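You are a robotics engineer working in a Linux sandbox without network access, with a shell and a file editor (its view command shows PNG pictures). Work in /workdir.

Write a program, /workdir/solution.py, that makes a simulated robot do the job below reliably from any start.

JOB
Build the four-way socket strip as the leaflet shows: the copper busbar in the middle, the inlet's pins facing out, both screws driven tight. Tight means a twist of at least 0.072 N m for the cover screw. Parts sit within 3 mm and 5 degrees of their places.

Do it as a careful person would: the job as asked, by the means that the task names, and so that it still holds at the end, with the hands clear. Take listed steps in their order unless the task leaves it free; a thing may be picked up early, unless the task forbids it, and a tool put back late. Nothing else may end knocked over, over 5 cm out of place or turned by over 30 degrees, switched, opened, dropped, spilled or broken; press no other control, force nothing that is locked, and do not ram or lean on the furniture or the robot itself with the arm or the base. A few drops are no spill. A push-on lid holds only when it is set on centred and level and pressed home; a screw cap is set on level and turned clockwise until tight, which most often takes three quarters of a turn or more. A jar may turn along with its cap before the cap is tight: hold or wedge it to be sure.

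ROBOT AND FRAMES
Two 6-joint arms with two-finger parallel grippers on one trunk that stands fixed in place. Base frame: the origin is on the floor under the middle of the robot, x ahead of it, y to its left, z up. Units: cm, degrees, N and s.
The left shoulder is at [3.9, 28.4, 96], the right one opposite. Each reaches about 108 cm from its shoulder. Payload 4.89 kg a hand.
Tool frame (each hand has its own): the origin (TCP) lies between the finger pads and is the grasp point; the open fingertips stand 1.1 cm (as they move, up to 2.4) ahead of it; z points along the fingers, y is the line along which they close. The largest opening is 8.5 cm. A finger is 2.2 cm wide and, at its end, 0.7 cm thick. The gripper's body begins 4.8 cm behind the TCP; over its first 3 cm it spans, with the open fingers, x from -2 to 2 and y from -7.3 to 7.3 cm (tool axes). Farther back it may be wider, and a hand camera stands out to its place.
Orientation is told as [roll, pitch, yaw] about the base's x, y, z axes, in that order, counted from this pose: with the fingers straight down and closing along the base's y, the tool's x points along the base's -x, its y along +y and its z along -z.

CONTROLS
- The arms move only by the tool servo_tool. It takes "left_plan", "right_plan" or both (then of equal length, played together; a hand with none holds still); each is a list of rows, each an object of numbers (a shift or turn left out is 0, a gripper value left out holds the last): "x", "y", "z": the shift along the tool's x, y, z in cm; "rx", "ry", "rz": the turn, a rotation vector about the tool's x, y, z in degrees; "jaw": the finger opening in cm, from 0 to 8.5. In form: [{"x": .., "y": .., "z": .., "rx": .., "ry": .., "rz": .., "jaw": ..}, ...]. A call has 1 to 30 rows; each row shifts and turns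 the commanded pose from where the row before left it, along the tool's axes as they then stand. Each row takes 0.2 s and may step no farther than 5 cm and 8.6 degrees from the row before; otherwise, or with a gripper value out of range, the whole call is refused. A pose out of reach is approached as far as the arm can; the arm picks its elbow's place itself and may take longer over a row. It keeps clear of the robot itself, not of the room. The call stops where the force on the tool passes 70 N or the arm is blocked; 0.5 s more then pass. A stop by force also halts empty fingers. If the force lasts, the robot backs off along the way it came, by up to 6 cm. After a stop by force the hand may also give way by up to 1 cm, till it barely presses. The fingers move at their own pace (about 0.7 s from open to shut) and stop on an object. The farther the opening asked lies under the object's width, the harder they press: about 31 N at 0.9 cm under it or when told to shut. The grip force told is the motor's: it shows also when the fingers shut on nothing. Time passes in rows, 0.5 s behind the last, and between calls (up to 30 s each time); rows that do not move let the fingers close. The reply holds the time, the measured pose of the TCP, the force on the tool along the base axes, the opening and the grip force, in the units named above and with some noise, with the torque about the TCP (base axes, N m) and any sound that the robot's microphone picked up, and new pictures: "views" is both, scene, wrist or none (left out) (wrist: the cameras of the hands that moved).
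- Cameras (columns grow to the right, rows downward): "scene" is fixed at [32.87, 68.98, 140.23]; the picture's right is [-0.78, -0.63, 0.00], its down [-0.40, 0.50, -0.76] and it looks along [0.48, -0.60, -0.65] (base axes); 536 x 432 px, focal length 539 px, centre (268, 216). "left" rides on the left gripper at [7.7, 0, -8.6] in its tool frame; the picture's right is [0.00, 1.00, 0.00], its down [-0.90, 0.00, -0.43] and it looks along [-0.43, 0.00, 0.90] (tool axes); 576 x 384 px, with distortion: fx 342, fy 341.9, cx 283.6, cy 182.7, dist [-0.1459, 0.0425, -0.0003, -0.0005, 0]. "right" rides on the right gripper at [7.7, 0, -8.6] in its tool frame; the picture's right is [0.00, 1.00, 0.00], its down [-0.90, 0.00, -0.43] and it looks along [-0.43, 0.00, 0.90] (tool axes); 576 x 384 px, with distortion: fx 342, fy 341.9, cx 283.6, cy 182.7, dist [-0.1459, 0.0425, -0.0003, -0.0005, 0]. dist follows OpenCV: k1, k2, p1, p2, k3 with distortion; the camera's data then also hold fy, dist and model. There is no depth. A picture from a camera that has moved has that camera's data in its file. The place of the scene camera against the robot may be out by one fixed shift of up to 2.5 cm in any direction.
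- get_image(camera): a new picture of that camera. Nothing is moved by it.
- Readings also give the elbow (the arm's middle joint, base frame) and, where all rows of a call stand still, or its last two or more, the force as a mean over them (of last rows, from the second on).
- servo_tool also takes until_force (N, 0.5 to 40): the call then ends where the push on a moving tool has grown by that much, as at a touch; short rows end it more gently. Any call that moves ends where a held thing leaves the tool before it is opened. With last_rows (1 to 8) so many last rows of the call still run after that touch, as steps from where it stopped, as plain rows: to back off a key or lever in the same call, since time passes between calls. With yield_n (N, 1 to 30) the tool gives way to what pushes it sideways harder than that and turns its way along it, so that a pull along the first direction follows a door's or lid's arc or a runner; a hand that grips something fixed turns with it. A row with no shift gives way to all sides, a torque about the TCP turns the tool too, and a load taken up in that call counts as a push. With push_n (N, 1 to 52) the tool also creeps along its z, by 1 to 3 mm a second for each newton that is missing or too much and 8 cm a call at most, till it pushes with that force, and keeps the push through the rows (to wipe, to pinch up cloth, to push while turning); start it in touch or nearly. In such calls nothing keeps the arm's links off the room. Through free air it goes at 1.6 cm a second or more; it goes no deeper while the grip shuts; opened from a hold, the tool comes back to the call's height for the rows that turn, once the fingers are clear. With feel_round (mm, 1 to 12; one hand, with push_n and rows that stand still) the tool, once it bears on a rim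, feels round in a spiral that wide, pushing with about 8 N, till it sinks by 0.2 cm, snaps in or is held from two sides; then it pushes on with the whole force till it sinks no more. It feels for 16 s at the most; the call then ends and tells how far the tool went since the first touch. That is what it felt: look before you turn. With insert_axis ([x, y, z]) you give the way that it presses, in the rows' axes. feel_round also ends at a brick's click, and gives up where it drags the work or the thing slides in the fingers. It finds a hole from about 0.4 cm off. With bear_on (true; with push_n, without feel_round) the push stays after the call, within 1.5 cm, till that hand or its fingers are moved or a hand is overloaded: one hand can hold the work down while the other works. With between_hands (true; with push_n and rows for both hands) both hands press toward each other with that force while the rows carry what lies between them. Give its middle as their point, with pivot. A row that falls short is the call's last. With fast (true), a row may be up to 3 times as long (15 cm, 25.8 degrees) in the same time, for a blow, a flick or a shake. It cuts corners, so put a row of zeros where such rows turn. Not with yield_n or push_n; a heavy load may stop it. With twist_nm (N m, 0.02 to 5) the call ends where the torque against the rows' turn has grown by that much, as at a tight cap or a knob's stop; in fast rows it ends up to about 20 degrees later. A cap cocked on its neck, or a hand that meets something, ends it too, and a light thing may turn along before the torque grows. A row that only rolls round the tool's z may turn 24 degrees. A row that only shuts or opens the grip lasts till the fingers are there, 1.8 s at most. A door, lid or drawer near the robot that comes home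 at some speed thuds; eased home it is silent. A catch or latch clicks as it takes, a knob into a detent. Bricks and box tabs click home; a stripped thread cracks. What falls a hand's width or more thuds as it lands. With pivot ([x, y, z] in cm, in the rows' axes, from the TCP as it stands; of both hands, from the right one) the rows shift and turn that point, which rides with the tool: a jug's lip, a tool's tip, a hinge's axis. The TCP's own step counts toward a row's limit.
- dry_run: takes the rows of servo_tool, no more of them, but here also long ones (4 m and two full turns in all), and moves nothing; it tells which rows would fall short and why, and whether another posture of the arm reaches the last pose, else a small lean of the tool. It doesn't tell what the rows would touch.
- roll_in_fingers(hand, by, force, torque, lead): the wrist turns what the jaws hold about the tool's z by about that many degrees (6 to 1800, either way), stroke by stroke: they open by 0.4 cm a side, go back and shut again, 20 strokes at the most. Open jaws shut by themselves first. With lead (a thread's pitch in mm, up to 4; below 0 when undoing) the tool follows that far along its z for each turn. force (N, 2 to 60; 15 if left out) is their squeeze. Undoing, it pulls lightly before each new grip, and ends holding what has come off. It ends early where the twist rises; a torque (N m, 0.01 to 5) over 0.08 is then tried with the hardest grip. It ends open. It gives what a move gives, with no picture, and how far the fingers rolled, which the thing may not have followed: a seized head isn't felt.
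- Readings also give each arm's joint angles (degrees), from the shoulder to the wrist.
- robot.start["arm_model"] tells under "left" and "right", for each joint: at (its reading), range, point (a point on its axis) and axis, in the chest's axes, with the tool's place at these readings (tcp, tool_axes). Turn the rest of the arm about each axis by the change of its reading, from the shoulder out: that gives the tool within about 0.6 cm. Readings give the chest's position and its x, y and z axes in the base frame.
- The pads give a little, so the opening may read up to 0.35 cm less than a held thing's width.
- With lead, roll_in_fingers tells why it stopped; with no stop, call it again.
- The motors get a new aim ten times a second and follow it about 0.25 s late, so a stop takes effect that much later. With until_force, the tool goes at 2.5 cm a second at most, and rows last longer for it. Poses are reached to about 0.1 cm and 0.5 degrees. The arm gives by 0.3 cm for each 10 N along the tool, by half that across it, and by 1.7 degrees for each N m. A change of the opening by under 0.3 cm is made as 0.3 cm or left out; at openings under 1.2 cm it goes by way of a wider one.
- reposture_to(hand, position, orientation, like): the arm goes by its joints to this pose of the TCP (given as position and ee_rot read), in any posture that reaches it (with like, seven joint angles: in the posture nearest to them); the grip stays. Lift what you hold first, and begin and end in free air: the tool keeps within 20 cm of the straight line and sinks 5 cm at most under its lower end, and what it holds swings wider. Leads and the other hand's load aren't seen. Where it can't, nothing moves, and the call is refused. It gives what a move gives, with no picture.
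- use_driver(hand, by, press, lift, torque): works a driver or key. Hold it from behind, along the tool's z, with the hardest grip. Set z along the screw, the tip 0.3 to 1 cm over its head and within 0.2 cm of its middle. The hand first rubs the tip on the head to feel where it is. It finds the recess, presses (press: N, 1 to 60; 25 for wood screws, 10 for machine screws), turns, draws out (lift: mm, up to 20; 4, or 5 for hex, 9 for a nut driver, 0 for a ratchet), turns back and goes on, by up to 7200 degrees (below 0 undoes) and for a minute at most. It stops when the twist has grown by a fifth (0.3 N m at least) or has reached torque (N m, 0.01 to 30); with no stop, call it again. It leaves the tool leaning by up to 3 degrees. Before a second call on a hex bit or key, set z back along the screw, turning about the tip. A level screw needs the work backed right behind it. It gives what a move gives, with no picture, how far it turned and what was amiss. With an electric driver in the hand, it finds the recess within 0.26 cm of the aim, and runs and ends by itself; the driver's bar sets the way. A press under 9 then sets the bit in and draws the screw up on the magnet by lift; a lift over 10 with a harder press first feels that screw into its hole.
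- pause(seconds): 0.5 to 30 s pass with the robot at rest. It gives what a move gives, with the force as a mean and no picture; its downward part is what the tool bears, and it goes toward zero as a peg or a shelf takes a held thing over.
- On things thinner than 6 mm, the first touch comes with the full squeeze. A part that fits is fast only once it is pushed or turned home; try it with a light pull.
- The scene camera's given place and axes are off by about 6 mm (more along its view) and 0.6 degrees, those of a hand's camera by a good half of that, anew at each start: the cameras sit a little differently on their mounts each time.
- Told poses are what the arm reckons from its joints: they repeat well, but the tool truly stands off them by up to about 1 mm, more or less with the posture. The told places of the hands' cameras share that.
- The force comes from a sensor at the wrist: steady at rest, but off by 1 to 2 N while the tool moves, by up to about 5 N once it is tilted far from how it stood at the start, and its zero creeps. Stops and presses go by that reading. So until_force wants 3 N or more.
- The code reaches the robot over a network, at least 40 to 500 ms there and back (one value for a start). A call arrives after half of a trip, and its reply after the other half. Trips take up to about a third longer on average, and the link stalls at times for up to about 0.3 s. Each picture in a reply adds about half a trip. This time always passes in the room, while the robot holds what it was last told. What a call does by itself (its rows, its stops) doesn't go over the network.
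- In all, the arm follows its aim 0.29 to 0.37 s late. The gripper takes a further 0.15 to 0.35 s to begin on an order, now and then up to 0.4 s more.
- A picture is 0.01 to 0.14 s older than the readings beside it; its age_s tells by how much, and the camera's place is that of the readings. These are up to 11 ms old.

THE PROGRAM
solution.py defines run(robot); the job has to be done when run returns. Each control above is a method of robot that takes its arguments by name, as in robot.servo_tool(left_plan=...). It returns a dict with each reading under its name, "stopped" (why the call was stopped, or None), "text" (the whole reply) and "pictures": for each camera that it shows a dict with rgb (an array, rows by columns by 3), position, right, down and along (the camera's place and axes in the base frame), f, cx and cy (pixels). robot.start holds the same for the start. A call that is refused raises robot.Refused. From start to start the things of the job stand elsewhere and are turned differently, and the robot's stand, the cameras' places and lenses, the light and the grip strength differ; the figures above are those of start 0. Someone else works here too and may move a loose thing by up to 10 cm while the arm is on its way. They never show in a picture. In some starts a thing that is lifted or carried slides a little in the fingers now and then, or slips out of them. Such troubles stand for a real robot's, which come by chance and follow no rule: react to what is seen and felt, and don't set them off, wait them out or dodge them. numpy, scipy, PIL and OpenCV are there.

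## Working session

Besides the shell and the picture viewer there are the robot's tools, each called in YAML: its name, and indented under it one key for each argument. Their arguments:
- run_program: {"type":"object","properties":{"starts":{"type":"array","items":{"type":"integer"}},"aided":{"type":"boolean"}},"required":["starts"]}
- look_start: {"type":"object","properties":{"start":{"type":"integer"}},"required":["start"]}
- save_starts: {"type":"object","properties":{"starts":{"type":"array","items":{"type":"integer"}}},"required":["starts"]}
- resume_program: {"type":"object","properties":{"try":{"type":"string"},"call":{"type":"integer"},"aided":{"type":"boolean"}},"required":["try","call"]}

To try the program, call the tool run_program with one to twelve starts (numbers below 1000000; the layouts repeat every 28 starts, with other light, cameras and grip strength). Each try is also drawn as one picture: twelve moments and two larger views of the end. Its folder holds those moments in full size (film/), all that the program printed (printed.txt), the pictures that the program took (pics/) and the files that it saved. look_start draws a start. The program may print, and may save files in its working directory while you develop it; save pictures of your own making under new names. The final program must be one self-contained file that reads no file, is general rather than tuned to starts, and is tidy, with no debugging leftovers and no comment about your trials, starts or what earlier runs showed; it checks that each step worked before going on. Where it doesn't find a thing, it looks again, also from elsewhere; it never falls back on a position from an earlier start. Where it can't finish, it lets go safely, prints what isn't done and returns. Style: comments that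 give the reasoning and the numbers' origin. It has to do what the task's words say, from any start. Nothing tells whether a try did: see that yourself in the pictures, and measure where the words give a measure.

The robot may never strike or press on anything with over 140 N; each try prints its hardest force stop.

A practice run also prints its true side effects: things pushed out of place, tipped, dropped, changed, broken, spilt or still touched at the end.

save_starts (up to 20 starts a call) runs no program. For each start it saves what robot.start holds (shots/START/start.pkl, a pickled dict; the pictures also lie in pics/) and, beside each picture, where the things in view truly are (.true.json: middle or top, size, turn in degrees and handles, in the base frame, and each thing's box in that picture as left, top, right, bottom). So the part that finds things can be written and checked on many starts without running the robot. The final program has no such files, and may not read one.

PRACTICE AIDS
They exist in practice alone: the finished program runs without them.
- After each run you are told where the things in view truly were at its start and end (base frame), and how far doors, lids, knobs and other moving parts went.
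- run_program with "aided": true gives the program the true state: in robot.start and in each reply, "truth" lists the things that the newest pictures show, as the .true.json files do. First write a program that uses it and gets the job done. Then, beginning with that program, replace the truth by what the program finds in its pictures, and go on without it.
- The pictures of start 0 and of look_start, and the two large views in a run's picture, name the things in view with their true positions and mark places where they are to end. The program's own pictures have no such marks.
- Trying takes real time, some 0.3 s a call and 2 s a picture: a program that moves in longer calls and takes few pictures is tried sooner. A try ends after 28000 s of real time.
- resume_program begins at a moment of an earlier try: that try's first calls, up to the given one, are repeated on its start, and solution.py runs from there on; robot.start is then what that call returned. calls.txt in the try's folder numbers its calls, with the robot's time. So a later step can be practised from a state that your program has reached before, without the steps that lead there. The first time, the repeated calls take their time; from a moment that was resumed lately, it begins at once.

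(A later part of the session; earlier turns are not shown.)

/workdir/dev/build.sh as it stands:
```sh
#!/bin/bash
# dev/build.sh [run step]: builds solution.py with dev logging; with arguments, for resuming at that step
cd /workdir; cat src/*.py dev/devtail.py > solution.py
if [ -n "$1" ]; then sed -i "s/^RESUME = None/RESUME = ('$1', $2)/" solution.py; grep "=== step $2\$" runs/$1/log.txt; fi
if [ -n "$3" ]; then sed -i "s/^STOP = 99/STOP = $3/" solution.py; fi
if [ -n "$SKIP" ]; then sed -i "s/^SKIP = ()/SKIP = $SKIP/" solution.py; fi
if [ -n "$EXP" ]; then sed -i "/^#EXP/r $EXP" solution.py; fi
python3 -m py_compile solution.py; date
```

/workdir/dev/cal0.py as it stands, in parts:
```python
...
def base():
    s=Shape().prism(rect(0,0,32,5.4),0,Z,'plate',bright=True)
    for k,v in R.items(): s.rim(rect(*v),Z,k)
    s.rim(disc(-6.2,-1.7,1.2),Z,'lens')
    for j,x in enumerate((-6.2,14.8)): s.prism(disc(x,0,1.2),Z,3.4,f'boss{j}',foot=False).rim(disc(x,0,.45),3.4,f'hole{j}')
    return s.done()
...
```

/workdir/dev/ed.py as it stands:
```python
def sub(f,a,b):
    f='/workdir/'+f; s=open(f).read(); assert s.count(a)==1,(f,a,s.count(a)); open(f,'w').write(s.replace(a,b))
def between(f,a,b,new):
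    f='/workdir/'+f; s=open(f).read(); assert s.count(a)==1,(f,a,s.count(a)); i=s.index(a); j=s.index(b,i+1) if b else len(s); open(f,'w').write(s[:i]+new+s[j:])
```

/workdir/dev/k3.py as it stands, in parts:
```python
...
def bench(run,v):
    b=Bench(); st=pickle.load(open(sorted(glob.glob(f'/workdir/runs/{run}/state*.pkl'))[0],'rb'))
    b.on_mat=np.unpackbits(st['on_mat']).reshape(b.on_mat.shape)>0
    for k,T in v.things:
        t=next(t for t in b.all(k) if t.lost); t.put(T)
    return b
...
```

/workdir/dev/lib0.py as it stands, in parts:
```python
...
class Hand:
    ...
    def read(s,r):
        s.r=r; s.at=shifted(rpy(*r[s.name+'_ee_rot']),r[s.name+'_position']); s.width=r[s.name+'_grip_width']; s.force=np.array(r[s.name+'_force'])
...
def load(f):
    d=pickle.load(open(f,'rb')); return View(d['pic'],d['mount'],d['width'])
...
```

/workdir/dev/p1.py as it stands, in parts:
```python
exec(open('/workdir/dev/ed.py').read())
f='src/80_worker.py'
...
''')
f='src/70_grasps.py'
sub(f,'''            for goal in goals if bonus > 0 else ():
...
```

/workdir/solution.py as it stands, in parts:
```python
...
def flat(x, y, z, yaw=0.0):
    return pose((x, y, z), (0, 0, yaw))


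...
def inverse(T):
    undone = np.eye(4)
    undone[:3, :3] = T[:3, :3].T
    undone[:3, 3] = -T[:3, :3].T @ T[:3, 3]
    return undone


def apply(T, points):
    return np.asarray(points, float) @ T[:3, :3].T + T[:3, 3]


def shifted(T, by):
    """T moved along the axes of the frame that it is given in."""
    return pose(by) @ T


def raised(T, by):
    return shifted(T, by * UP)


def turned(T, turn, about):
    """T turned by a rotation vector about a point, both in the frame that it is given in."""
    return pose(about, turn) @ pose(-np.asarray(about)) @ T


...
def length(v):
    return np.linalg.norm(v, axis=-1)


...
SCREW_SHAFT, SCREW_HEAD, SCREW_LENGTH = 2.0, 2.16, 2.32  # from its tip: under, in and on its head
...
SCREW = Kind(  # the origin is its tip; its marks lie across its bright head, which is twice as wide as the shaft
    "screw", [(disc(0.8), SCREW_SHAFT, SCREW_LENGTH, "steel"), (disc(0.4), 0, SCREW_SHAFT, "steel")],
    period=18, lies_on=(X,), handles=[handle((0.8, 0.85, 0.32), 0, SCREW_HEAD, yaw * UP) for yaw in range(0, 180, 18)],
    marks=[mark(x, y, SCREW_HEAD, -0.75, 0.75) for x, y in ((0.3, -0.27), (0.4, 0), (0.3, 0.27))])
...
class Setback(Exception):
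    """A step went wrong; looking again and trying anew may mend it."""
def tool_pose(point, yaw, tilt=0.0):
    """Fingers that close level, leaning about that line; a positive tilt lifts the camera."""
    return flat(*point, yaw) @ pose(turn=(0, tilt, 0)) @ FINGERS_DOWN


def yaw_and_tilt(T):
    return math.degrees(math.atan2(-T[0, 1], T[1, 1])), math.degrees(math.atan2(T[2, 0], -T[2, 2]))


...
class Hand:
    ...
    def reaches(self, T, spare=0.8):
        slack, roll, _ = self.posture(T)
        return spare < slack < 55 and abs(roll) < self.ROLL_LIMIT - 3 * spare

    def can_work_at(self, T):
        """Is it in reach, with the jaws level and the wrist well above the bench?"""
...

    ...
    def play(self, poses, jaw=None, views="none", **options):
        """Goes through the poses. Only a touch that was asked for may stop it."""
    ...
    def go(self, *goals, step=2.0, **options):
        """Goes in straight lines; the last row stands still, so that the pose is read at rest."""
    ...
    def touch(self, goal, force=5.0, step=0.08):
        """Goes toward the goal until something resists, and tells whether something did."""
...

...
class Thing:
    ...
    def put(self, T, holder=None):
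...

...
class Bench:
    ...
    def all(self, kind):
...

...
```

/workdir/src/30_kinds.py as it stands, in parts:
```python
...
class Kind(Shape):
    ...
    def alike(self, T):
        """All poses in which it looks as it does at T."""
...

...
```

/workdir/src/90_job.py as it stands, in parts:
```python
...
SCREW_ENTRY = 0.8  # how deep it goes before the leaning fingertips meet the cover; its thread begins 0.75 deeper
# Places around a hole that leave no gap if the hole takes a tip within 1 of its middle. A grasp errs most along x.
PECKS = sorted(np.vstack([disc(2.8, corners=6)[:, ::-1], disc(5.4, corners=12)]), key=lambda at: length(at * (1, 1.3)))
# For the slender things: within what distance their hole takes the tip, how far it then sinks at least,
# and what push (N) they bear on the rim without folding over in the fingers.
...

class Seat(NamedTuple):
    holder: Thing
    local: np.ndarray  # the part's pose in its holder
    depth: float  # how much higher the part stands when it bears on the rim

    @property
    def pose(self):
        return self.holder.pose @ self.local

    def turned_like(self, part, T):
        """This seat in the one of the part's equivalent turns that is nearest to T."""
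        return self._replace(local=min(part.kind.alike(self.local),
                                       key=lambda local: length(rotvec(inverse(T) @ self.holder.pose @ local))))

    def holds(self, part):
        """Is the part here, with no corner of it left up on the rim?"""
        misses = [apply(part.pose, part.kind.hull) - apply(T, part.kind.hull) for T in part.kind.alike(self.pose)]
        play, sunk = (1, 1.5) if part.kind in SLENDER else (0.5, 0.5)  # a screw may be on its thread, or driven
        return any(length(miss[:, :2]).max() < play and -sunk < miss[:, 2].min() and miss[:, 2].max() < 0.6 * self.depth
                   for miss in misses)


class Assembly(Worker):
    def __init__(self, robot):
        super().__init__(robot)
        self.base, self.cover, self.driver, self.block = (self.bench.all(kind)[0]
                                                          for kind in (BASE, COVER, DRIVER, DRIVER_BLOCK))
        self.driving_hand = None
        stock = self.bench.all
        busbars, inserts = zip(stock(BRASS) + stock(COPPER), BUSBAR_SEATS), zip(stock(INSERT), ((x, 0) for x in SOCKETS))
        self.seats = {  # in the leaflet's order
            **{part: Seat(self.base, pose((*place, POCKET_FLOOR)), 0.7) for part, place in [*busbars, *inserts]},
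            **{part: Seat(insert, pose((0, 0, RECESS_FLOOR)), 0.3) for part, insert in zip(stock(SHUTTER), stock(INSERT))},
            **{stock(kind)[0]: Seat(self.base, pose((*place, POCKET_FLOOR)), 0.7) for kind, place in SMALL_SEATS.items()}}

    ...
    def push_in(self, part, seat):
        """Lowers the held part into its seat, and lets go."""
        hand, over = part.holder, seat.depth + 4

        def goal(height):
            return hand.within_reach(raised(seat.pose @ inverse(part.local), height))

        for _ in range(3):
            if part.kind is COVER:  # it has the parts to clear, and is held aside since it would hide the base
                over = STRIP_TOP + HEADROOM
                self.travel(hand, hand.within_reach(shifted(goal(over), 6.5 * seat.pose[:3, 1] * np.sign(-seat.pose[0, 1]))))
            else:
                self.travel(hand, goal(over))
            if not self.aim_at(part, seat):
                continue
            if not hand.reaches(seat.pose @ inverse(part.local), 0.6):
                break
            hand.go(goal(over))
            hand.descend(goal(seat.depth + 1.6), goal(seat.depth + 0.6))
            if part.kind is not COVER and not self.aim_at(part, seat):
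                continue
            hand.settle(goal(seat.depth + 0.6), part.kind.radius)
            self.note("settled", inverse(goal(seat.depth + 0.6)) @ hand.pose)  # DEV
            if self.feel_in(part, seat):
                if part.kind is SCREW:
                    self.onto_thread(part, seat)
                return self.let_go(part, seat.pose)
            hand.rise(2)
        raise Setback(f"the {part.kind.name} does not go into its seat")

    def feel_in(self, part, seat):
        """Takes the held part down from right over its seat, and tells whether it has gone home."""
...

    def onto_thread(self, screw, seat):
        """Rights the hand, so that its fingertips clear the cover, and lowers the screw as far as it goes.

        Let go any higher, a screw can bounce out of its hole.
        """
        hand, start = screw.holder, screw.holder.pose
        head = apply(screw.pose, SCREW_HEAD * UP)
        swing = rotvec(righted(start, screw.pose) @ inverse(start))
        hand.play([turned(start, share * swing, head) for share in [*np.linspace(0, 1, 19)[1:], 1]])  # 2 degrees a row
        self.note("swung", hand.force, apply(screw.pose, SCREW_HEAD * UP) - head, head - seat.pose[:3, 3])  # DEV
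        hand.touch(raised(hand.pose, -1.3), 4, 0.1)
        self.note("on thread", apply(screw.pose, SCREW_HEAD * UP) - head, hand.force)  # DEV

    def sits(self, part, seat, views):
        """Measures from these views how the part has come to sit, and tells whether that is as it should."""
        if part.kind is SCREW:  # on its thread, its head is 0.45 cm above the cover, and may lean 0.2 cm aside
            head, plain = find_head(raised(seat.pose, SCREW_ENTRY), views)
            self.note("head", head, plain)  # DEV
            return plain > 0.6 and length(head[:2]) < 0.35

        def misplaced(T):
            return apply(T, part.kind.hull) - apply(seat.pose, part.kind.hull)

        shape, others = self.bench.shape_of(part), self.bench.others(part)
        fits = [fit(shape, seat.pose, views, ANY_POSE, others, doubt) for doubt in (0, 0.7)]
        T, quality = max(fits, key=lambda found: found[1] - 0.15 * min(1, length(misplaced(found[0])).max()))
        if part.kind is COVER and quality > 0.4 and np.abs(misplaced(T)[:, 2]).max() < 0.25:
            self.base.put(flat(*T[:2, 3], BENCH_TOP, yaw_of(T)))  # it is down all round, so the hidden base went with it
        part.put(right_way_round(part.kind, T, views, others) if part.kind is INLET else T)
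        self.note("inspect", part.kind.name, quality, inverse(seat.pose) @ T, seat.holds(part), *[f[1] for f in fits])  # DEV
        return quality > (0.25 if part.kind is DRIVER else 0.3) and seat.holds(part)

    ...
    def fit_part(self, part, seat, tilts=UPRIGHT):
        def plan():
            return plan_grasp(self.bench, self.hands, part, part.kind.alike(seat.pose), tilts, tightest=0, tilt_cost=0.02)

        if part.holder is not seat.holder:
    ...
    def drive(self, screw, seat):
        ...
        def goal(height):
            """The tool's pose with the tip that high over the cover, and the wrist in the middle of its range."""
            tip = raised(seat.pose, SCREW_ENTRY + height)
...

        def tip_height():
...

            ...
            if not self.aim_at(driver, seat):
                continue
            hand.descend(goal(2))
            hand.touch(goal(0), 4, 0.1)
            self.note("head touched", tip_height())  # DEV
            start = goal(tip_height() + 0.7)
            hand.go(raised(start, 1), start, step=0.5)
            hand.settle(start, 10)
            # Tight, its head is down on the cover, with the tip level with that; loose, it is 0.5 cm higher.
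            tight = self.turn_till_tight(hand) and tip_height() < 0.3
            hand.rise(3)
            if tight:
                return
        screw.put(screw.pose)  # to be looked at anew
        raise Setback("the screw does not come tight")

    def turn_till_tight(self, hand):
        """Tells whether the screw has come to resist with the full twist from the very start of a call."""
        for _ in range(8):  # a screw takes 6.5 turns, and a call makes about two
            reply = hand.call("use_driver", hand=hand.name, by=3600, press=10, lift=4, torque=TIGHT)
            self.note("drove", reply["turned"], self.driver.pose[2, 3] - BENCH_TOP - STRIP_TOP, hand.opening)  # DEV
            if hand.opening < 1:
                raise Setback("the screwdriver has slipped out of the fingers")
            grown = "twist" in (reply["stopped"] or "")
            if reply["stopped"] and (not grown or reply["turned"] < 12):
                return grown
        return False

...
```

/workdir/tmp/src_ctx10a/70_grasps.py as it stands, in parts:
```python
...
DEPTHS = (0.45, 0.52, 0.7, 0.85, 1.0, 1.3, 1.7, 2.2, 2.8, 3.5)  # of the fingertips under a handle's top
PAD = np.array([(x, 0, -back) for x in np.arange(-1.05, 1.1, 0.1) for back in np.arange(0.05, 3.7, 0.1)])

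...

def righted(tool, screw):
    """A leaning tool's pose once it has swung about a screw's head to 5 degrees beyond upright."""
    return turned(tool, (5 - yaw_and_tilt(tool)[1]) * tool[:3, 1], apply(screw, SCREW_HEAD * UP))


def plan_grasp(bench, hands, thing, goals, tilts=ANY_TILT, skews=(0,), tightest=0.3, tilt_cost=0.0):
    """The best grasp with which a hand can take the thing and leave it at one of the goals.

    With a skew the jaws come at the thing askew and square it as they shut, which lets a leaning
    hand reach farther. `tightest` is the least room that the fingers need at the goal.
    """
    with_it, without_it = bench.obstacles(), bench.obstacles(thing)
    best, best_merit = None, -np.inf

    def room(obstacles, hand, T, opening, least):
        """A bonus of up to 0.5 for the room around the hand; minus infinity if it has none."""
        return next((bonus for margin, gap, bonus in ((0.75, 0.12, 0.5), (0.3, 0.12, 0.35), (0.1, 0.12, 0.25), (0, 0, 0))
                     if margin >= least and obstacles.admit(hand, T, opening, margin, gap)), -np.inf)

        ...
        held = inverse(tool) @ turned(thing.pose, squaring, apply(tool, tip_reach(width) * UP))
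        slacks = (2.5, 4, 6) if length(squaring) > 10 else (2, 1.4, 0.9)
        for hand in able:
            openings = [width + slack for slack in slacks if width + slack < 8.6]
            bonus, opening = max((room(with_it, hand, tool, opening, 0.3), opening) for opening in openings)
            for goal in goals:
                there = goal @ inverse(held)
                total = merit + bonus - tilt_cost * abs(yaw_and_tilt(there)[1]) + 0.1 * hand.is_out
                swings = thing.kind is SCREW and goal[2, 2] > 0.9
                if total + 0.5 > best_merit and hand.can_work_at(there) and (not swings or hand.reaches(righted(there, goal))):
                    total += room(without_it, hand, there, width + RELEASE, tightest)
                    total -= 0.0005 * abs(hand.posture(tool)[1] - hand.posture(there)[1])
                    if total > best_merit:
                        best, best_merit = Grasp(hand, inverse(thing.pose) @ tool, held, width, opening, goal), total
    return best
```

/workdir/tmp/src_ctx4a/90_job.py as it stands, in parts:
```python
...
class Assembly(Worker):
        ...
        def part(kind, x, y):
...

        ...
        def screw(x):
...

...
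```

```bash
cd /workdir && python3 - <<'E'
import glob,re
for r in sorted(glob.glob('runs/041_start*')):
    L=open(r+'/log.txt').read().split('\n')
    for i,l in enumerate(L):
        if ' swung ' in l:
            pk=0
            while 'peck' in L[i-1-pk]: pk+=1
            hs=eval('['+l.split('[')[-1]); th=eval('['+L[i+1].split('[')[1].split(']')[0]+']')
            held=[x.split('held screw ')[1] for x in L[i-12-pk:i] if 'held screw ' in x]
            first=L[i-1-pk].split('touch gap ')[1][:5]
            print(r[-2:],first,*[x.split('] ')[1].replace(' ','') for x in L[i-pk:i]][-3:],'| final',round(hs[2]+th[2],2),'|',*[h[:4]+h[4:].split('|')[0]+h.split()[-1] for h in held])
E
```

```text
57 0.42  [0.13,0.03,0.78] [-0.15,-0.02,0.1] | final 1.37 | 0.64 [-0.00 0.02 0.00 -1.4] 0.56 [-0.00 -0.01 -0.00 1.1]
57 0.61  [0.0,0.12,0.9] [0.11,-0.13,0.91] [-0.08,-0.07,-0.06] | final 1.49 | 0.58 [-0.00 0.00 0.01 -1.5] 0.66 [-0.00 0.00 0.01 0.5]
58 -0.11 | final 1.35 | 0.46 [-0.00 0.01 0.00 1.1] 0.59 [-0.00 0.03 0.00 2.3]
58 0.92  [-0.08,-0.13,0.89] [-0.04,0.08,0.91] [0.24,0.11,-0.15] | final 1.51 | 0.56 [-0.00 0.02 0.01 -0.3] 0.68 [-0.00 -0.00 0.01 0.6]
60 0.50  [0.14,-0.02,0.84] [-0.12,0.0,-0.08] | final 1.43 | 0.72 [-0.00 0.02 -0.00 -1.6] 0.64 [-0.00 -0.00 -0.00 -0.2]
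60 0.88  [0.16,-0.02,0.9] [-0.15,0.0,0.03] | final 1.51 | 0.73 [-0.00 -0.00 -0.00 -4.8] 0.79 [0.00 -0.03 0.00 -1.0]
63 0.85  [0.17,0.01,0.87] [-0.16,-0.01,-0.11] | final 1.4 | 0.81 [0.00 -0.01 0.00 -1.7] 0.77 [0.00 -0.00 0.01 -0.3]
63 -0.03 | final 1.37 | 0.69 [0.00 0.01 0.00 -0.2] 0.64 [0.00 -0.02 0.00 -1.7]
64 -0.17 | final 1.37 | 0.80 [-0.00 0.00 0.00 2.4] 0.78 [-0.00 0.01 -0.00 -1.2]
64 0.72  [0.16,-0.02,-0.22] | final 1.32 | 0.57 [-0.00 -0.01 0.00 -0.2] 0.51 [-0.00 -0.01 0.00 -0.4]
66 -0.13 | final 1.31 | 0.63 [0.00 -0.01 -0.00 2.1] 0.68 [0.00 0.01 -0.00 0.9]
66 0.87  [-0.17,0.01,0.89] [0.11,0.16,0.87] [0.0,-0.17,-0.16] | final 1.5 | 0.69 [0.00 -0.04 0.00 -2.4] 0.61 [0.00 -0.01 0.00 2.2]
69 0.54  [-0.12,-0.01,0.55] [0.06,0.1,0.87] [-0.0,-0.13,-0.16] | final 1.44 | 0.79 [0.00 0.01 0.00 -0.2] 0.75 [0.00 0.00 0.00 0.3]
69 0.55  [0.08,-0.06,0.56] [-0.09,0.0,0.86] [0.08,0.1,-0.08] | final 1.43 | 0.77 [-0.00 0.01 -0.00 1.3] 0.78 [0.00 -0.00 0.00 -1.2]
72 0.39  [-0.16,-0.1,0.71] [0.02,0.13,0.71] [0.11,-0.19,-0.08] | final 1.64 | 0.82 [-0.00 -0.02 -0.00 -3.8] 0.63 [-0.00 -0.02 -0.00 -0.3]
72 0.45  [-0.14,-0.03,0.72] [0.06,0.14,0.73] [0.08,-0.17,-0.1] | final 2.02 | 0.53 [-0.00 -0.00 -0.00 -3.4] 0.54 [-0.00 -0.02 0.00 -0.7]
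79 -0.14 | final 1.51 | 0.58 [0.00 0.02 0.00 3.3] 0.64 [0.00 0.01 0.00 0.5]
79 0.58  [0.19,-0.04,0.87] [-0.1,0.05,-0.19] | final 1.46 | 0.66 [-0.00 0.01 0.00 1.3] 0.75 [0.00 0.02 0.01 -2.1]
82 -0.11 | final 1.74 | 0.61 [-0.00 -0.01 0.00 2.9] 0.69 [0.00 0.01 0.01 0.6]
82 0.71  [-0.2,0.06,0.73] [0.07,0.1,0.41] [0.12,-0.11,-0.12] | final 1.32 | 0.62 [-0.00 -0.02 0.00 -0.9] 0.50 [-0.00 0.00 0.00 0.3]
```

```bash
cd /workdir && python3 - <<'E'
exec(open('/workdir/dev/ed.py').read())
between('src/70_grasps.py','def righted(tool, screw):','def plan_grasp','''def righting(tool, screw):
    """The way on which a leaning tool swings upright while it holds a screw in its hole.

    The head has to slip round in the pads, and that takes a twist which would push the whole strip
    aside. So the screw is first leant as far as its hole allows, which then bears the twist, and
    is stood up again afterward.
    """
    line, (hole, head) = tool[:3, 1], apply(screw, [SCREW_IN_HOLE * UP, SCREW_HEAD * UP])
    leant_head = apply(turned(np.eye(4), SCREW_PLAY * line, hole), head)
    way = [tool]
    for angle, about in ((SCREW_PLAY, hole), (2 - yaw_and_tilt(tool)[1], leant_head), (-SCREW_PLAY, hole)):
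        shares = np.linspace(0, 1, 2 + int(abs(angle) / 2))[1:]  # 2 degrees a row
        way += [turned(way[-1], share * angle * line, about) for share in [*shares, 1]]
    return way[1:]


''')
sub('src/70_grasps.py','''                swings = thing.kind is SCREW and goal[2, 2] > 0.9
                if total + 0.5 > best_merit and hand.can_work_at(there) and (not swings or hand.reaches(righted(there, goal))):
''','''                if total + 0.5 > best_merit and hand.can_work_at(there) and (
                        thing.kind is not SCREW or goal[2, 2] < 0.9 or all(map(hand.reaches, righting(there, goal)))):
''')
sub('src/70_grasps.py','''PAD = np.array(''','''SCREW_PLAY, SCREW_IN_HOLE = 8, 0.4  # by what angle a screw can lean in its hole, and how far from the tip it pivots
PAD = np.array(''')
between('src/90_job.py','    def onto_thread(self','    def sits(self','''    def onto_thread(self, screw, seat):
        """Rights the hand, so that its fingertips clear the cover, and lowers the screw onto its thread.

        Tells whether it got there: let go any higher, a screw can spring out and jolt the parts.
        """
        hand, upright = screw.holder, screw.pose
        hand.play(righting(hand.pose, upright))
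        screw.put(upright, hand)
        start, hole = hand.pose, apply(upright, SCREW_IN_HOLE * UP)
        self.note("swung", hand.force, screw.pose[:3, 3] - seat.pose[:3, 3])  # DEV
        for x, y in ROCKING:
            if x or y:
                hand.go(raised(hand.pose, 0.3), turned(start, start[:3, :3] @ (x, y, 0), hole), step=0.2)
            hand.touch(raised(hand.pose, -1.3), 4, 0.1)
            self.note("on thread", x, y, screw.pose[2, 3] - seat.pose[2, 3], hand.force)  # DEV
            if screw.pose[2, 3] < seat.pose[2, 3] - 0.6:  # it comes to within 0.1 of the thread, or jams 0.3 short
                return True
        return False

''')
sub('src/90_job.py','''            if self.feel_in(part, seat):
                if part.kind is SCREW:
                    self.onto_thread(part, seat)
                return''','''            if self.feel_in(part, seat) and (part.kind is not SCREW or self.onto_thread(part, seat)):
                return''')
sub('src/90_job.py','''# For the slender things''','''ROCKING = [(0, 0), (0, -5), (4, 0), (-4, 0), (0, 5), (4, -5), (-4, -5)]  # turns that may free a screw which binds
# For the slender things''')
E
cat > dev/e18.py <<'E'

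import pickle
def run(robot):
    st = robot.start; robot.start = pickle.load(open('/workdir/shots/0/start.pkl', 'rb'))
    w = Assembly(robot); h = w.hands[1]; h.note(st); log = open('log.txt', 'w'); out = []
    d = pickle.load(open('/workdir/runs/041_start82/v136.pkl', 'rb')); local = inverse(d['pose']) @ [T for n, T, held in d['things'] if held][0]
    def show(k, tag, r=None):
        r = r or h.play([h.pose], views='wrist'); t = {t['name']: t for t in r['truth']}
        print(k, tag, h.opening, r['right_force'], *[(n[:9], t[n]['centre'], t[n].get('tilt'), t[n].get('yaw')) for n in ('strip cover', 'rocker unit', 'cover screw') if n in t], file=log, flush=True)
        return t
    def note(*a):
        t = show('', ' '.join(str(np.round(x, 2)) if not isinstance(x, str) else x for x in a)); out.append(f"{t['cover screw']['tilt']}/{t['cover screw']['centre'][2] - 77.4:.1f}")
    w.note = note; screw = w.bench.all(SCREW)[0]; w.base.put(flat(77, -11, 74, 87)); seat = Seat(w.base, pose((-6.2, 0, 2.9)), 0.8)
    rng = np.random.default_rng(5); c = lambda t, n: np.array(t[n]['centre'])
    screw.put(h.pose @ local, h); t = show(0, 'start')
    for k in range(0, 21):
        ok = w.onto_thread(screw, seat); b = t
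        if not ok: print('JAM', out); break
        t = show(k, 'open', h.play([h.pose], jaw=h.opening + 0.6, views='wrist'))
        print(*out, f"[{length(c(t, 'strip cover') - c(b, 'strip cover')):.1f},{t['strip cover']['yaw'] - b['strip cover']['yaw']:.0f}]", end='; '); out.clear()
        if abs(c(t, 'cover screw')[2] - 77.4) > 0.15 or abs(c(t, 'strip cover')[2] - 76.2) > 0.15 or c(t, 'rocker unit')[2] > 76.35: print('BAD', t['cover screw']['centre'], t['cover screw']['tilt'], c(t, 'rocker unit')); break
        yaw = [-18, -45, -90, -20][k % 4] + rng.uniform(-8, 8)
        head = c(t, 'cover screw') + 1.0 * UP
        T0 = tool_pose(head, yaw, 0) @ pose((0.82, 0, -2.1))
        h.go(raised(h.pose, 1.5), raised(T0, 1.5), T0, jaw=1.8, step=0.7)
        h.play([h.pose], jaw=0)
        if abs(h.opening - 0.87) > 0.15: print(k, 'opening', h.opening); break
        lift = rng.uniform(0.62, 0.75); h.go(raised(h.pose, lift)); head = head + lift * UP
        T0 = h.pose; line = T0[:3, 1]; hole = head - 1.76 * UP; lh = apply(turned(np.eye(4), -8 * line, hole), head); way = [T0]
        for angle, about in ((-8, hole), (-29, lh), (8, hole)): way += [turned(way[-1], s * angle * line, about) for s in [*np.linspace(0, 1, 2 + int(abs(angle) / 3))[1:], 1]]
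        h.play(way[1:])
        off = rng.normal(0, 0.09, 2); h.go(shifted(h.pose, np.r_[off, 0]))
        screw.put(pose(head - 2.16 * UP + np.r_[off, 0] + rng.normal(0, 0.04, 3)), h)
        t = show(k, f'away {yaw:.0f} {np.round(off, 2)}'); out.append(f"({t['cover screw']['tilt']})")
E
cat src/*.py dev/e18.py > solution.py; python3 -m py_compile solution.py
```

```text
(no output)
```

resume_program:
  try: "041_start82"
  call: 540
  aided: true

```text
start 82: the program ran to its end; ended at 1556 s after 34 calls; force stops 0; side effects: way screw0 is still touched; picture: runs/045_start82/film.png
truly, at the start (base frame, cm): strip base middle [82.6, -6.9, 75.7], turned 87.0 degrees; brass busbar middle [63.3, 28.8, 74.8], turned 87.0 degrees; copper busbar middle [76.4, 22.3, 75.2], turned -87.0 degrees; brass busbar middle [89.0, 17.1, 74.8], turned 173.0 degrees; socket insert middle [89.2, 39.0, 75.1], turned -40.0 degrees; safety shutter middle [70.5, -21.3, 74.5], turned -67.0 degrees; socket insert middle [72.1, -8.0, 75.1], turned 22.0 degrees; safety shutter middle [78.8, -30.4, 74.5], turned -115.0 degrees; socket insert middle [68.7, 40.6, 75.1], turned -137.0 degrees; safety shutter middle [107.0, -30.9, 74.5], turned -67.0 degrees; socket insert middle [93.1, 26.8, 75.1], turned -2.0 degrees; safety shutter middle [65.6, -36.2, 74.5], turned -66.0 degrees; power inlet middle [72.9, -41.1, 75.2], turned -114.0 degrees; overload cutout middle [74.3, -54.0, 75.8], turned 178.0 degrees; surge block middle [66.2, 0.2, 75.1], turned 37.0 degrees; rocker unit middle [74.3, -15.0, 75.9], turned 92.0 degrees
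truly, at the end (base frame, cm): strip base middle [77.6, -11.0, 75.7], turned 81.0 degrees; safety shutter middle [77.3, -12.8, 76.9], turned 81.0 degrees; safety shutter middle [78.0, -8.5, 76.9], turned -99.0 degrees; overload cutout middle [76.9, -23.3, 76.2], turned -100.0 degrees; rocker unit middle [76.1, -20.2, 76.3], turned 81.0 degrees; pilot lens middle [78.3, -17.4, 76.2], turned 41.0 degrees; strip cover middle [77.6, -11.0, 76.3], turned 81.0 degrees; cover screw middle [76.5, -17.2, 77.8], turned 139.0 degrees; screw holder middle [92.8, -33.0, 74.8], turned -90.0 degrees; screwdriver holder middle [81.4, -42.7, 76.7], turned -86.0 degrees; cross screwdriver middle [81.4, -42.7, 81.9], turned -86.0 degrees; bar holder middle [72.8, 22.1, 74.5], turned -87.0 degrees; leaflet middle [114.9, -4.1, 87.3], turned -84.0 degrees
6/0.7 0/0.2 [0.2,-4]; JAM ['(83)', '3/0.7', '5/0.1', '0/0.0', '0/0.0', '0/0.0', '0/0.2', '10/0.4', '9/0.4']
```

```bash
cd /workdir && cat runs/045_start82/log.txt | cut -c1-260
```

```text
0 start 0.88 [1.3, 0.3, 1.8] ('strip cov', [77.0, -11.0, 76.2], 0, 87.0) ('rocker un', [76.5, -20.1, 76.3], 0, 87.0) ('cover scr', [76.6, -17.1, 78.0], 0, 147.0)
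 swung [ 2.3 -1.1  0.4] [-0.01 -0.01 -0.09] 0.88 [1.8, -1.0, 0.8] ('strip cov', [76.9, -11.0, 76.2], 0, 86.0) ('rocker un', [76.2, -20.1, 76.3], 0, 86.0) ('cover scr', [76.5, -17.1, 78.1], 6, 146.0)
 on thread 0 0 -0.61 [ 0.9 -1.4  0.1] 0.88 [0.8, -1.1, 0.2] ('strip cov', [77.2, -11.0, 76.2], 0, 83.0) ('rocker un', [76.1, -20.1, 76.3], 0, 83.0) ('cover scr', [76.5, -17.1, 77.6], 0, 147.0)
0 open 1.48 [1.0, -0.9, 0.2] ('strip cov', [77.2, -11.0, 76.2], 0, 83.0) ('rocker un', [76.1, -20.1, 76.3], 0, 83.0) ('cover scr', [76.5, -17.1, 77.4], 0, 137.0)
0 away -13 [-0.02  0.04] 0.92 [-0.1, 0.0, 1.5] ('strip cov', [77.6, -11.1, 76.2], 2, 85.0) ('rocker un', [76.9, -20.2, 76.3], 0, 85.0) ('cover scr', [100.4, -21.3, 74.3], 83, -15.0)
 swung [ 0.7 -2.   0.6] [-0.16  0.14  0.04] 0.88 [0.7, -1.3, 0.8] ('strip cov', [77.3, -11.0, 76.2], 0, 84.0) ('rocker un', [76.3, -20.1, 76.3], 0, 84.0) ('cover scr', [76.5, -17.1, 78.1], 3, 141.0)
 on thread 0 0 -0.59 [ 1.2 -1.3  1.7] 0.88 [-0.6, -2.9, 1.6] ('strip cov', [77.2, -10.9, 76.2], 0, 84.0) ('rocker un', [76.2, -20.1, 76.3], 0, 84.0) ('cover scr', [76.4, -17.1, 77.5], 5, 139.0)
 on thread 0 -5 -0.56 [-0.2  0.2  1.5] 0.88 [0.3, 0.3, 0.9] ('strip cov', [77.1, -10.9, 76.2], 0, 84.0) ('rocker un', [76.1, -20.0, 76.3], 0, 84.0) ('cover scr', [76.4, -17.1, 77.4], 0, 136.0)
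 on thread 4 0 -0.56 [-0.1 -0.8  1.9] 0.88 [-1.8, -3.0, 2.0] ('strip cov', [77.4, -10.8, 76.3], 3, 82.0) ('rocker un', [76.2, -20.0, 76.3], 0, 82.0) ('cover scr', [76.6, -17.0, 77.4], 0, 141.0)
 on thread -4 0 -0.48 [ 0.8 -0.3  1. ] 0.88 [1.0, -0.4, 1.0] ('strip cov', [77.4, -11.1, 76.3], 1, 82.0) ('rocker un', [76.1, -20.1, 76.3], 0, 83.0) ('cover scr', [76.5, -17.2, 77.4], 0, 139.0)
 on thread 0 5 -0.27 [ 0.  -1.2  0.6] 0.88 [0.3, -1.2, 0.9] ('strip cov', [77.6, -11.0, 76.3], 2, 81.0) ('rocker un', [76.1, -20.2, 76.3], 0, 81.0) ('cover scr', [76.6, -17.2, 77.6], 0, 139.0)
 on thread 4 -5 -0.12 [ 1.5 -0.9  2.1] 0.88 [1.7, -1.0, 1.8] ('strip cov', [77.6, -11.0, 76.3], 2, 81.0) ('rocker un', [76.1, -20.2, 76.3], 0, 81.0) ('cover scr', [76.5, -17.1, 77.8], 10, 139.0)
 on thread -4 -5 -0.17 [-0.4 -1.1  1. ] 0.88 [-0.4, -0.9, 1.0] ('strip cov', [77.6, -11.0, 76.3], 1, 81.0) ('rocker un', [76.1, -20.2, 76.3], 0, 81.0) ('cover scr', [76.5, -17.2, 77.8], 9, 139.0)
```

```bash
cd /workdir && export OMP_NUM_THREADS=1 OPENBLAS_NUM_THREADS=1; python3 - <<'E'
exec(open('/workdir/dev/ed.py').read())
between('src/70_grasps.py','def righting(tool, screw):','def plan_grasp','')
sub('src/70_grasps.py','''                if total + 0.5 > best_merit and hand.can_work_at(there) and (
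                        thing.kind is not SCREW or goal[2, 2] < 0.9 or all(map(hand.reaches, righting(there, goal)))):
''','''                if total + 0.5 > best_merit and hand.can_work_at(there) and allows(hand, there):
''')
sub('src/70_grasps.py','''SCREW_PLAY, SCREW_IN_HOLE = 8, 0.4  # by what angle a screw can lean in its hole, and how far from the tip it pivots
''','')
sub('src/70_grasps.py','''tightest=0.3, tilt_cost=0.0):''','''tightest=0.3, tilt_cost=0.0,
               allows=lambda hand, there: True):''')
sub('src/70_grasps.py','''`tightest` is the least room that the fingers need at the goal.
''','''`tightest` is the least room that the fingers need at the goal, and
    `allows` may ask more of the tool's pose there.
''')
sub('src/90_job.py','''ROCKING = [(0, 0), (0, -5), (4, 0), (-4, 0), (0, 5), (4, -5), (-4, -5)]  # turns that may free a screw which binds
''','')
sub('src/90_job.py','''class Seat(NamedTuple):''','''def swung(tool, tilt, about):
    """A tool's pose once it has swung about a point, and about its closing line, to that tilt."""
    return turned(tool, (tilt - yaw_and_tilt(tool)[1]) * tool[:3, 1], about)


class Seat(NamedTuple):''')
between('src/90_job.py','    def onto_thread(self','    def sits(self','''    def onto_thread(self, screw, seat):
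        """Rights the hand, so that its fingertips clear the cover, and lowers the screw onto its thread.

        Tells whether it got there: let go any higher, a screw can spring out and jolt the parts.
        """
        hand, upright = screw.holder, screw.pose
        head, hole = apply(upright, [SCREW_HEAD * UP, SCREW_ENTRY / 2 * UP])
        # The head slips round in the pads, but drags the strip along a little; swinging back undoes that.
        tilts = [*np.arange(yaw_and_tilt(hand.pose)[1] + 2, OVERSWING, 2), OVERSWING, OVERSWING, 5, 3, 2, 2]
        hand.play([swung(hand.pose, tilt, head) for tilt in tilts])
        screw.put(upright, hand)
        start = hand.pose
        self.note("swung", hand.force, screw.pose[:3, 3] - seat.pose[:3, 3])  # DEV
        for tilt in (2, -3, 7):  # if it leans and binds, it is stood up about its hole
            if tilt != 2:
                hand.go(start, swung(start, tilt, hole), step=0.2)
            hand.touch(raised(hand.pose, -1.3), 5, 0.1)
            self.note("on thread", tilt, screw.pose[2, 3] - seat.pose[2, 3], hand.force)  # DEV
            if screw.pose[2, 3] < seat.pose[2, 3] - 0.55:  # it comes to within 0.15 of the thread, or binds 0.3 short
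                return True
        return False

''')
sub('src/90_job.py','''# Places around a hole''','''OVERSWING = 7  # degrees beyond upright to which the hand then swings
# Places around a hole''')
sub('src/90_job.py','''        def plan():
            return plan_grasp(self.bench, self.hands, part, part.kind.alike(seat.pose), tilts, tightest=0, tilt_cost=0.02)
''','''        def allows(hand, there):
            """With a screw, the hand has to swing upright along the strip; across it, it would tip the strip."""
            return part.kind is not SCREW or (abs(there[:3, 1] @ self.base.pose[:3, 0]) < 0.55
                                              and hand.reaches(swung(there, OVERSWING, apply(seat.pose, SCREW_HEAD * UP))))

        def plan():
            return plan_grasp(self.bench, self.hands, part, part.kind.alike(seat.pose), tilts,
                              tightest=0, tilt_cost=0.02, allows=allows)
''')
E
(timeout 560 python3 dev/plan1.py $(seq 0 2 27) > tmp/pa.txt 2>&1 &  timeout 560 python3 dev/plan1.py $(seq 1 2 27) > tmp/pb.txt 2>&1; wait); cat tmp/pa.txt tmp/pb.txt | sort -n | cut -c1-230
```

```text
0 18s (shr:r-25s30>40) (bae:l-0S>13) cov:l-0 (scw:r-15>42) scr:l55 (scw:l-25>35) scr:l55
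1 12s (int:l0>21) cov:r-0 (scw:r-0>28) scr:l55 (scw:r-15s15>34) scr:r55
2 25s (cor:l-35s15>29) cov:r-20 (scw:r-0>26) scr:r55 (scw:r0>17) scr:r55
3 10s cov:r-0 (scw:r-0>27) scr:r55 (scw:r-0>36) scr:r55
4 7s cov:r-0 (scw:r0>27) scr:r55 scr:r55
5 5s cov:r0 (scw:r-0>30) scr:r55 (scw:r-15>43) scr:r55
6 11s cov:r-20 (scw:r-15>35) scr:r55 (scw:r-35s30>31) scr:r55 (sck:r-35S>10) (sck:r25S>8)
7 8s cov:r0 (scw:r42>22) scr:l55 (scw:r0>31) scr:r55
8 7s cov:l-20 (scw:l-35s30>31) scr:r55 (scw:r47>23) scr:r55
9 7s cov:r0 scr:r55 (scw:r0s15>15) scr:r55
10 9s cov:r-0 (scw:r-25>21) scr:l55 scr:r55 (sck:r-35S>12) (sck:r25S>10)
11 13s (shr:r-35>45) cov:r0 scr:r55 (scw:r0>5) scr:r55 (sck:r-35S>10) (sck:r25S>8)
12 10s cov:r0 (scw:r0>28) scr:l55 (scw:r-15>14) scr:r55
13 12s (suk:l-35>21) cov:r-0 (scw:r-0>26) scr:l55 (scw:r-25>29) scr:r55
14 10s cov:l20 (scw:r-15s45>14) scr:r55 (scw:r15>14) scr:r55
15 9s cov:r0 (scw:r-15>22) scr:r55 (scw:r35>38) scr:r55
16 15s cov:r-10 scr:r55 (scw:r15>19) scr:r55 (sck:r25S>10) (sck:r25S>10)
17 19s (cor:l-47s30>47) (int:l-15>28) cov:r0 (scw:r-42s15>44) scr:r55 scr:r55
18 5s cov:r0 scr:r55 (scw:r-0>8) scr:r55
19 12s cov:r-0 (scw:r0>28) scr:l55 (scw:r0>16) scr:r55 (sck:r25S>10) (sck:r25S>8)
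20 16s (int:l-35>32) (shr:r0>27) (bae:l0S>17) (cor:r-35>11) cov:l0 (scw:r-35s45>38) scr:l55 (scw:r35>42) scr:l55 (sck:r-35S>7) (sck:r25S>5)
21 9s cov:r-0 (scw:r0>33) scr:l55 (scw:r-15>27) scr:r55
22 8s cov:r-0 scr:r55 (scw:r-0>14) scr:l55
23 7s cov:r-0 (scw:r-0>26) scr:r55 (scw:r0>19) scr:r55 (sck:r-35S>19) (sck:r25S>19)
24 8s cov:r-0 (scw:l-15>29) scr:r55 scr:l55
25 8s cov:r-0 (scw:r-0>29) scr:r55 (scw:r0s30>34) scr:r55
26 9s (shr:r-42s30>41) (bae:r0S>7) cov:r10 scr:r55 (scw:r15>33) scr:l55
27 10s cov:r10 (scw:r-0>32) scr:r55 (scw:r-0>26) scr:l55 (sck:r-35S>11) (sck:r25S>9)
```

```bash
cd /workdir && awk '/=== step 17/{f=1} /=== step 18/{f=0} f' runs/041_start64/log.txt | grep -v "inspect [isrp]\|inspect cut" | cut -c1-170; echo; grep -h "felt\|touch gap" runs/041_start*/log.txt | awk '{print $4, ($4=="felt"? $5 : $6)}' | awk '{k=($2>0.3?"rim":"in"); c[$1" "k]++} END{for(x in c) print x, c[x]}'; grep -h "recess\|freely" runs/041_start*/log.txt | wc -l;  grep -h "head touched" runs/041_start*/log.txt | awk '{printf "%s ", $6}'; echo; for r in runs/041_start*; do grep "drove" $r/log.txt | awk '{printf "%d/%s ", $5, $6}'; echo; done
```

```text
1251s c433 p119 === step 17
1296s c447 p125 confirm base 0.56 [0.06 -0.02 -0.00 | 0.0 0.0 -0.1] 0.56 0.56
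1296s c447 p125 plan cover left tool[-0.16, 0.0, 2.43] open 7.9 goal[73.7, -0.2, 77.1] yt[-53.0, -20.0]
1312s c450 p126 confirm cover 0.97 [0.02 0.11 -0.00 | 0.0 0.0 0.1] 0.97 0.97
1321s c454 p126 gripped cover 5.89 5.90 [-0.03 -0.04 0.06 | -0.1 0.1 0.1]
1328s c457 p127 held cover 0.88 [0.01 -0.00 0.08 | 0.0 -0.0 0.2]
1328s c457 p127 confirm base 0.69 [0.08 -0.06 -0.00 | -0.0 0.0 -0.4] 0.69 0.69
1345s c464 p127 settled [-0.03 0.02 -0.04 | 0.0 0.1 -0.2]
1350s c465 p127 touch gap 0.12 [-0.04 0.04 -0.12 | -0.0 0.2 -0.0] [0.1, 0.2, 1.7]
1373s c473 p130 inspect cover 0.75 [-0.07 0.05 0.14 | 0.7 0.7 -0.1] False 0.75 0.75
1373s c473 p130 SETBACK the cover does not sit as it should
1391s c480 p133 looked for cover 0.42 ('0.88', '[73.77 -0.36 74.80 | 0.7 0.4 -53.9]') []
1391s c480 p133 plan cover left tool[-0.01, 0.01, 2.75] open 7.9 goal[73.8, -0.4, 85.6] yt[-54.0, -0.0]
1406s c482 p134 confirm cover 0.98 [0.00 0.02 -0.00 | 0.0 -0.0 -0.1] 0.98 0.73
1415s c486 p134 gripped cover 5.89 5.90 [0.04 -0.02 -0.02 | -0.1 0.1 0.2]
1428s c490 p134 set down -0.06
1470s c505 p140 confirm base 0.53 [-0.09 0.03 -0.00 | 0.0 -0.0 0.2] 0.53 0.53
1470s c505 p140 plan cover left tool[0.0, 0.0, 2.72] open 7.9 goal[73.8, -0.3, 77.4] yt[-54.0, 0.0]
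1485s c508 p141 confirm cover 0.94 [-0.11 -0.02 -0.00 | 0.0 0.0 0.0] 0.94 0.94
1494s c512 p141 gripped cover 5.89 5.90 [-0.05 -0.03 0.06 | -0.2 -0.2 0.1]
1501s c515 p142 held cover 0.78 [-0.01 -0.01 0.02 | 0.0 -0.0 -0.0]
1501s c515 p142 confirm base 0.74 [0.03 -0.04 -0.00 | 0.0 -0.0 -0.5] 0.74 0.74
1518s c522 p142 settled [-0.01 -0.01 0.00 | -0.2 0.2 0.2]
1523s c523 p142 touch gap 0.39 [-0.08 -0.01 -0.39 | 0.1 -0.1 0.1] [-0.1, 0.3, -1.1]
1532s c524 p142    >> the left tool went since the first touch: [-0.28, 0.33, -0.41]
1532s c524 p142    >> stopped in row 3 (left hand): it sank and bears again, or is held from two sides; the commanded pose is now the measured one
1534s c525 p142 felt -0.05 [0.36 -0.06 0.05 | 0.4 -0.4 -0.0] [-0.8, 0.4, 2.0]
1557s c533 p145 inspect cover 0.95 [0.00 0.00 -0.11 | -0.1 -0.0 -0.0] True 0.94 0.95

touch in 171
felt rim 1
felt in 18
touch rim 31
2
0.50 0.64 0.27 0.33 0.58 0.67 0.63 0.56 0.61 0.67 0.57 0.62 0.60 0.55 0.58 0.57 0.56 0.56 0.44 0.56 0.59 0.63 
673/0.79 787/0.66 824/-0.07 2/-0.10 913/0.78 911/0.59 458/-0.07 2/-0.06 
519/0.75 905/0.64 718/-0.09 2/-0.09 40/0.62 973/0.59 843/0.27 321/-0.33 2/-0.31 
513/0.80 797/0.73 911/0.56 49/-0.05 3/-0.05 765/0.76 797/0.71 688/-0.01 3/-0.02 
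522/0.81 776/0.57 642/0.70 217/0.15 2/0.15 591/0.85 910/0.55 753/-0.21 3/-0.21 
802/0.89 633/0.93 715/0.21 3/0.22 0/0.62 742/0.86 910/0.68 549/-0.00 2/-0.00 
552/1.03 913/0.77 780/0.01 3/-0.01 632/0.98 912/0.73 757/-0.00 3/-0.00 
744/0.78 847/0.66 648/-0.08 3/-0.10 813/0.84 911/0.56 555/-0.07 2/-0.09 
431/0.89 742/0.74 734/0.58 211/0.03 2/0.03 553/0.88 856/0.68 635/0.79 81/0.29 2/0.29 
513/0.86 787/0.75 928/0.46 26/-0.06 3/-0.05 31/0.88 722/0.84 910/0.67 528/-0.06 2/-0.05 
619/0.85 907/0.72 749/-0.08 2/-0.08 0/0.53 529/0.83 725/0.77 725/0.41 166/-0.06 2/-0.07 
```

```bash
cd /workdir && python3 - <<'E'
exec(open('/workdir/dev/ed.py').read())
sub('src/90_job.py','''            # Tight, its head is down on the cover, with the tip level with that; loose, it is 0.5 cm higher.
            tight = self.turn_till_tight(hand) and tip_height() < 0.3
''','''            # It must also be down: after its six turns, or with the tip level with the cover, not 0.5 cm higher.
            tight = self.turn_till_tight(hand, screw) and (self.driven[screw] > 5.5 * 360 or tip_height() < 0.3)
''')
sub('src/90_job.py','def turn_till_tight(self, hand):','def turn_till_tight(self, hand, screw):')
sub('src/90_job.py','''        for _ in range(8):  # a screw takes 6.5 turns, and a call makes about two
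''','''        for _ in range(8):  # a call makes about two turns
''')
sub('src/90_job.py','''            if hand.opening < 1:
                raise Setback("the screwdriver has slipped''','''            self.driven[screw] += reply["turned"]
            if hand.opening < 1:
                raise Setback("the screwdriver has slipped''')
sub('src/90_job.py','''        stock = self.bench.all
''','''        stock = self.bench.all
        self.driven = dict.fromkeys(stock(SCREW), 0)  # degrees
''')
E
grep -h "turned" runs/041_start58/log.txt | head -3; SKIP="range(1,17)" dev/build.sh "" "" 20; grep -n "^STOP\|^SKIP\|^RESUME" solution.py
```

```text
2011s c716 p164    >> turned: 519.0
2063s c717 p164    >> turned: 905.0
2113s c718 p164    >> turned: 718.0
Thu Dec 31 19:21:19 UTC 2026
2031:RESUME = None
2032:STOP = 20
2033:SKIP = range(1,17)
```

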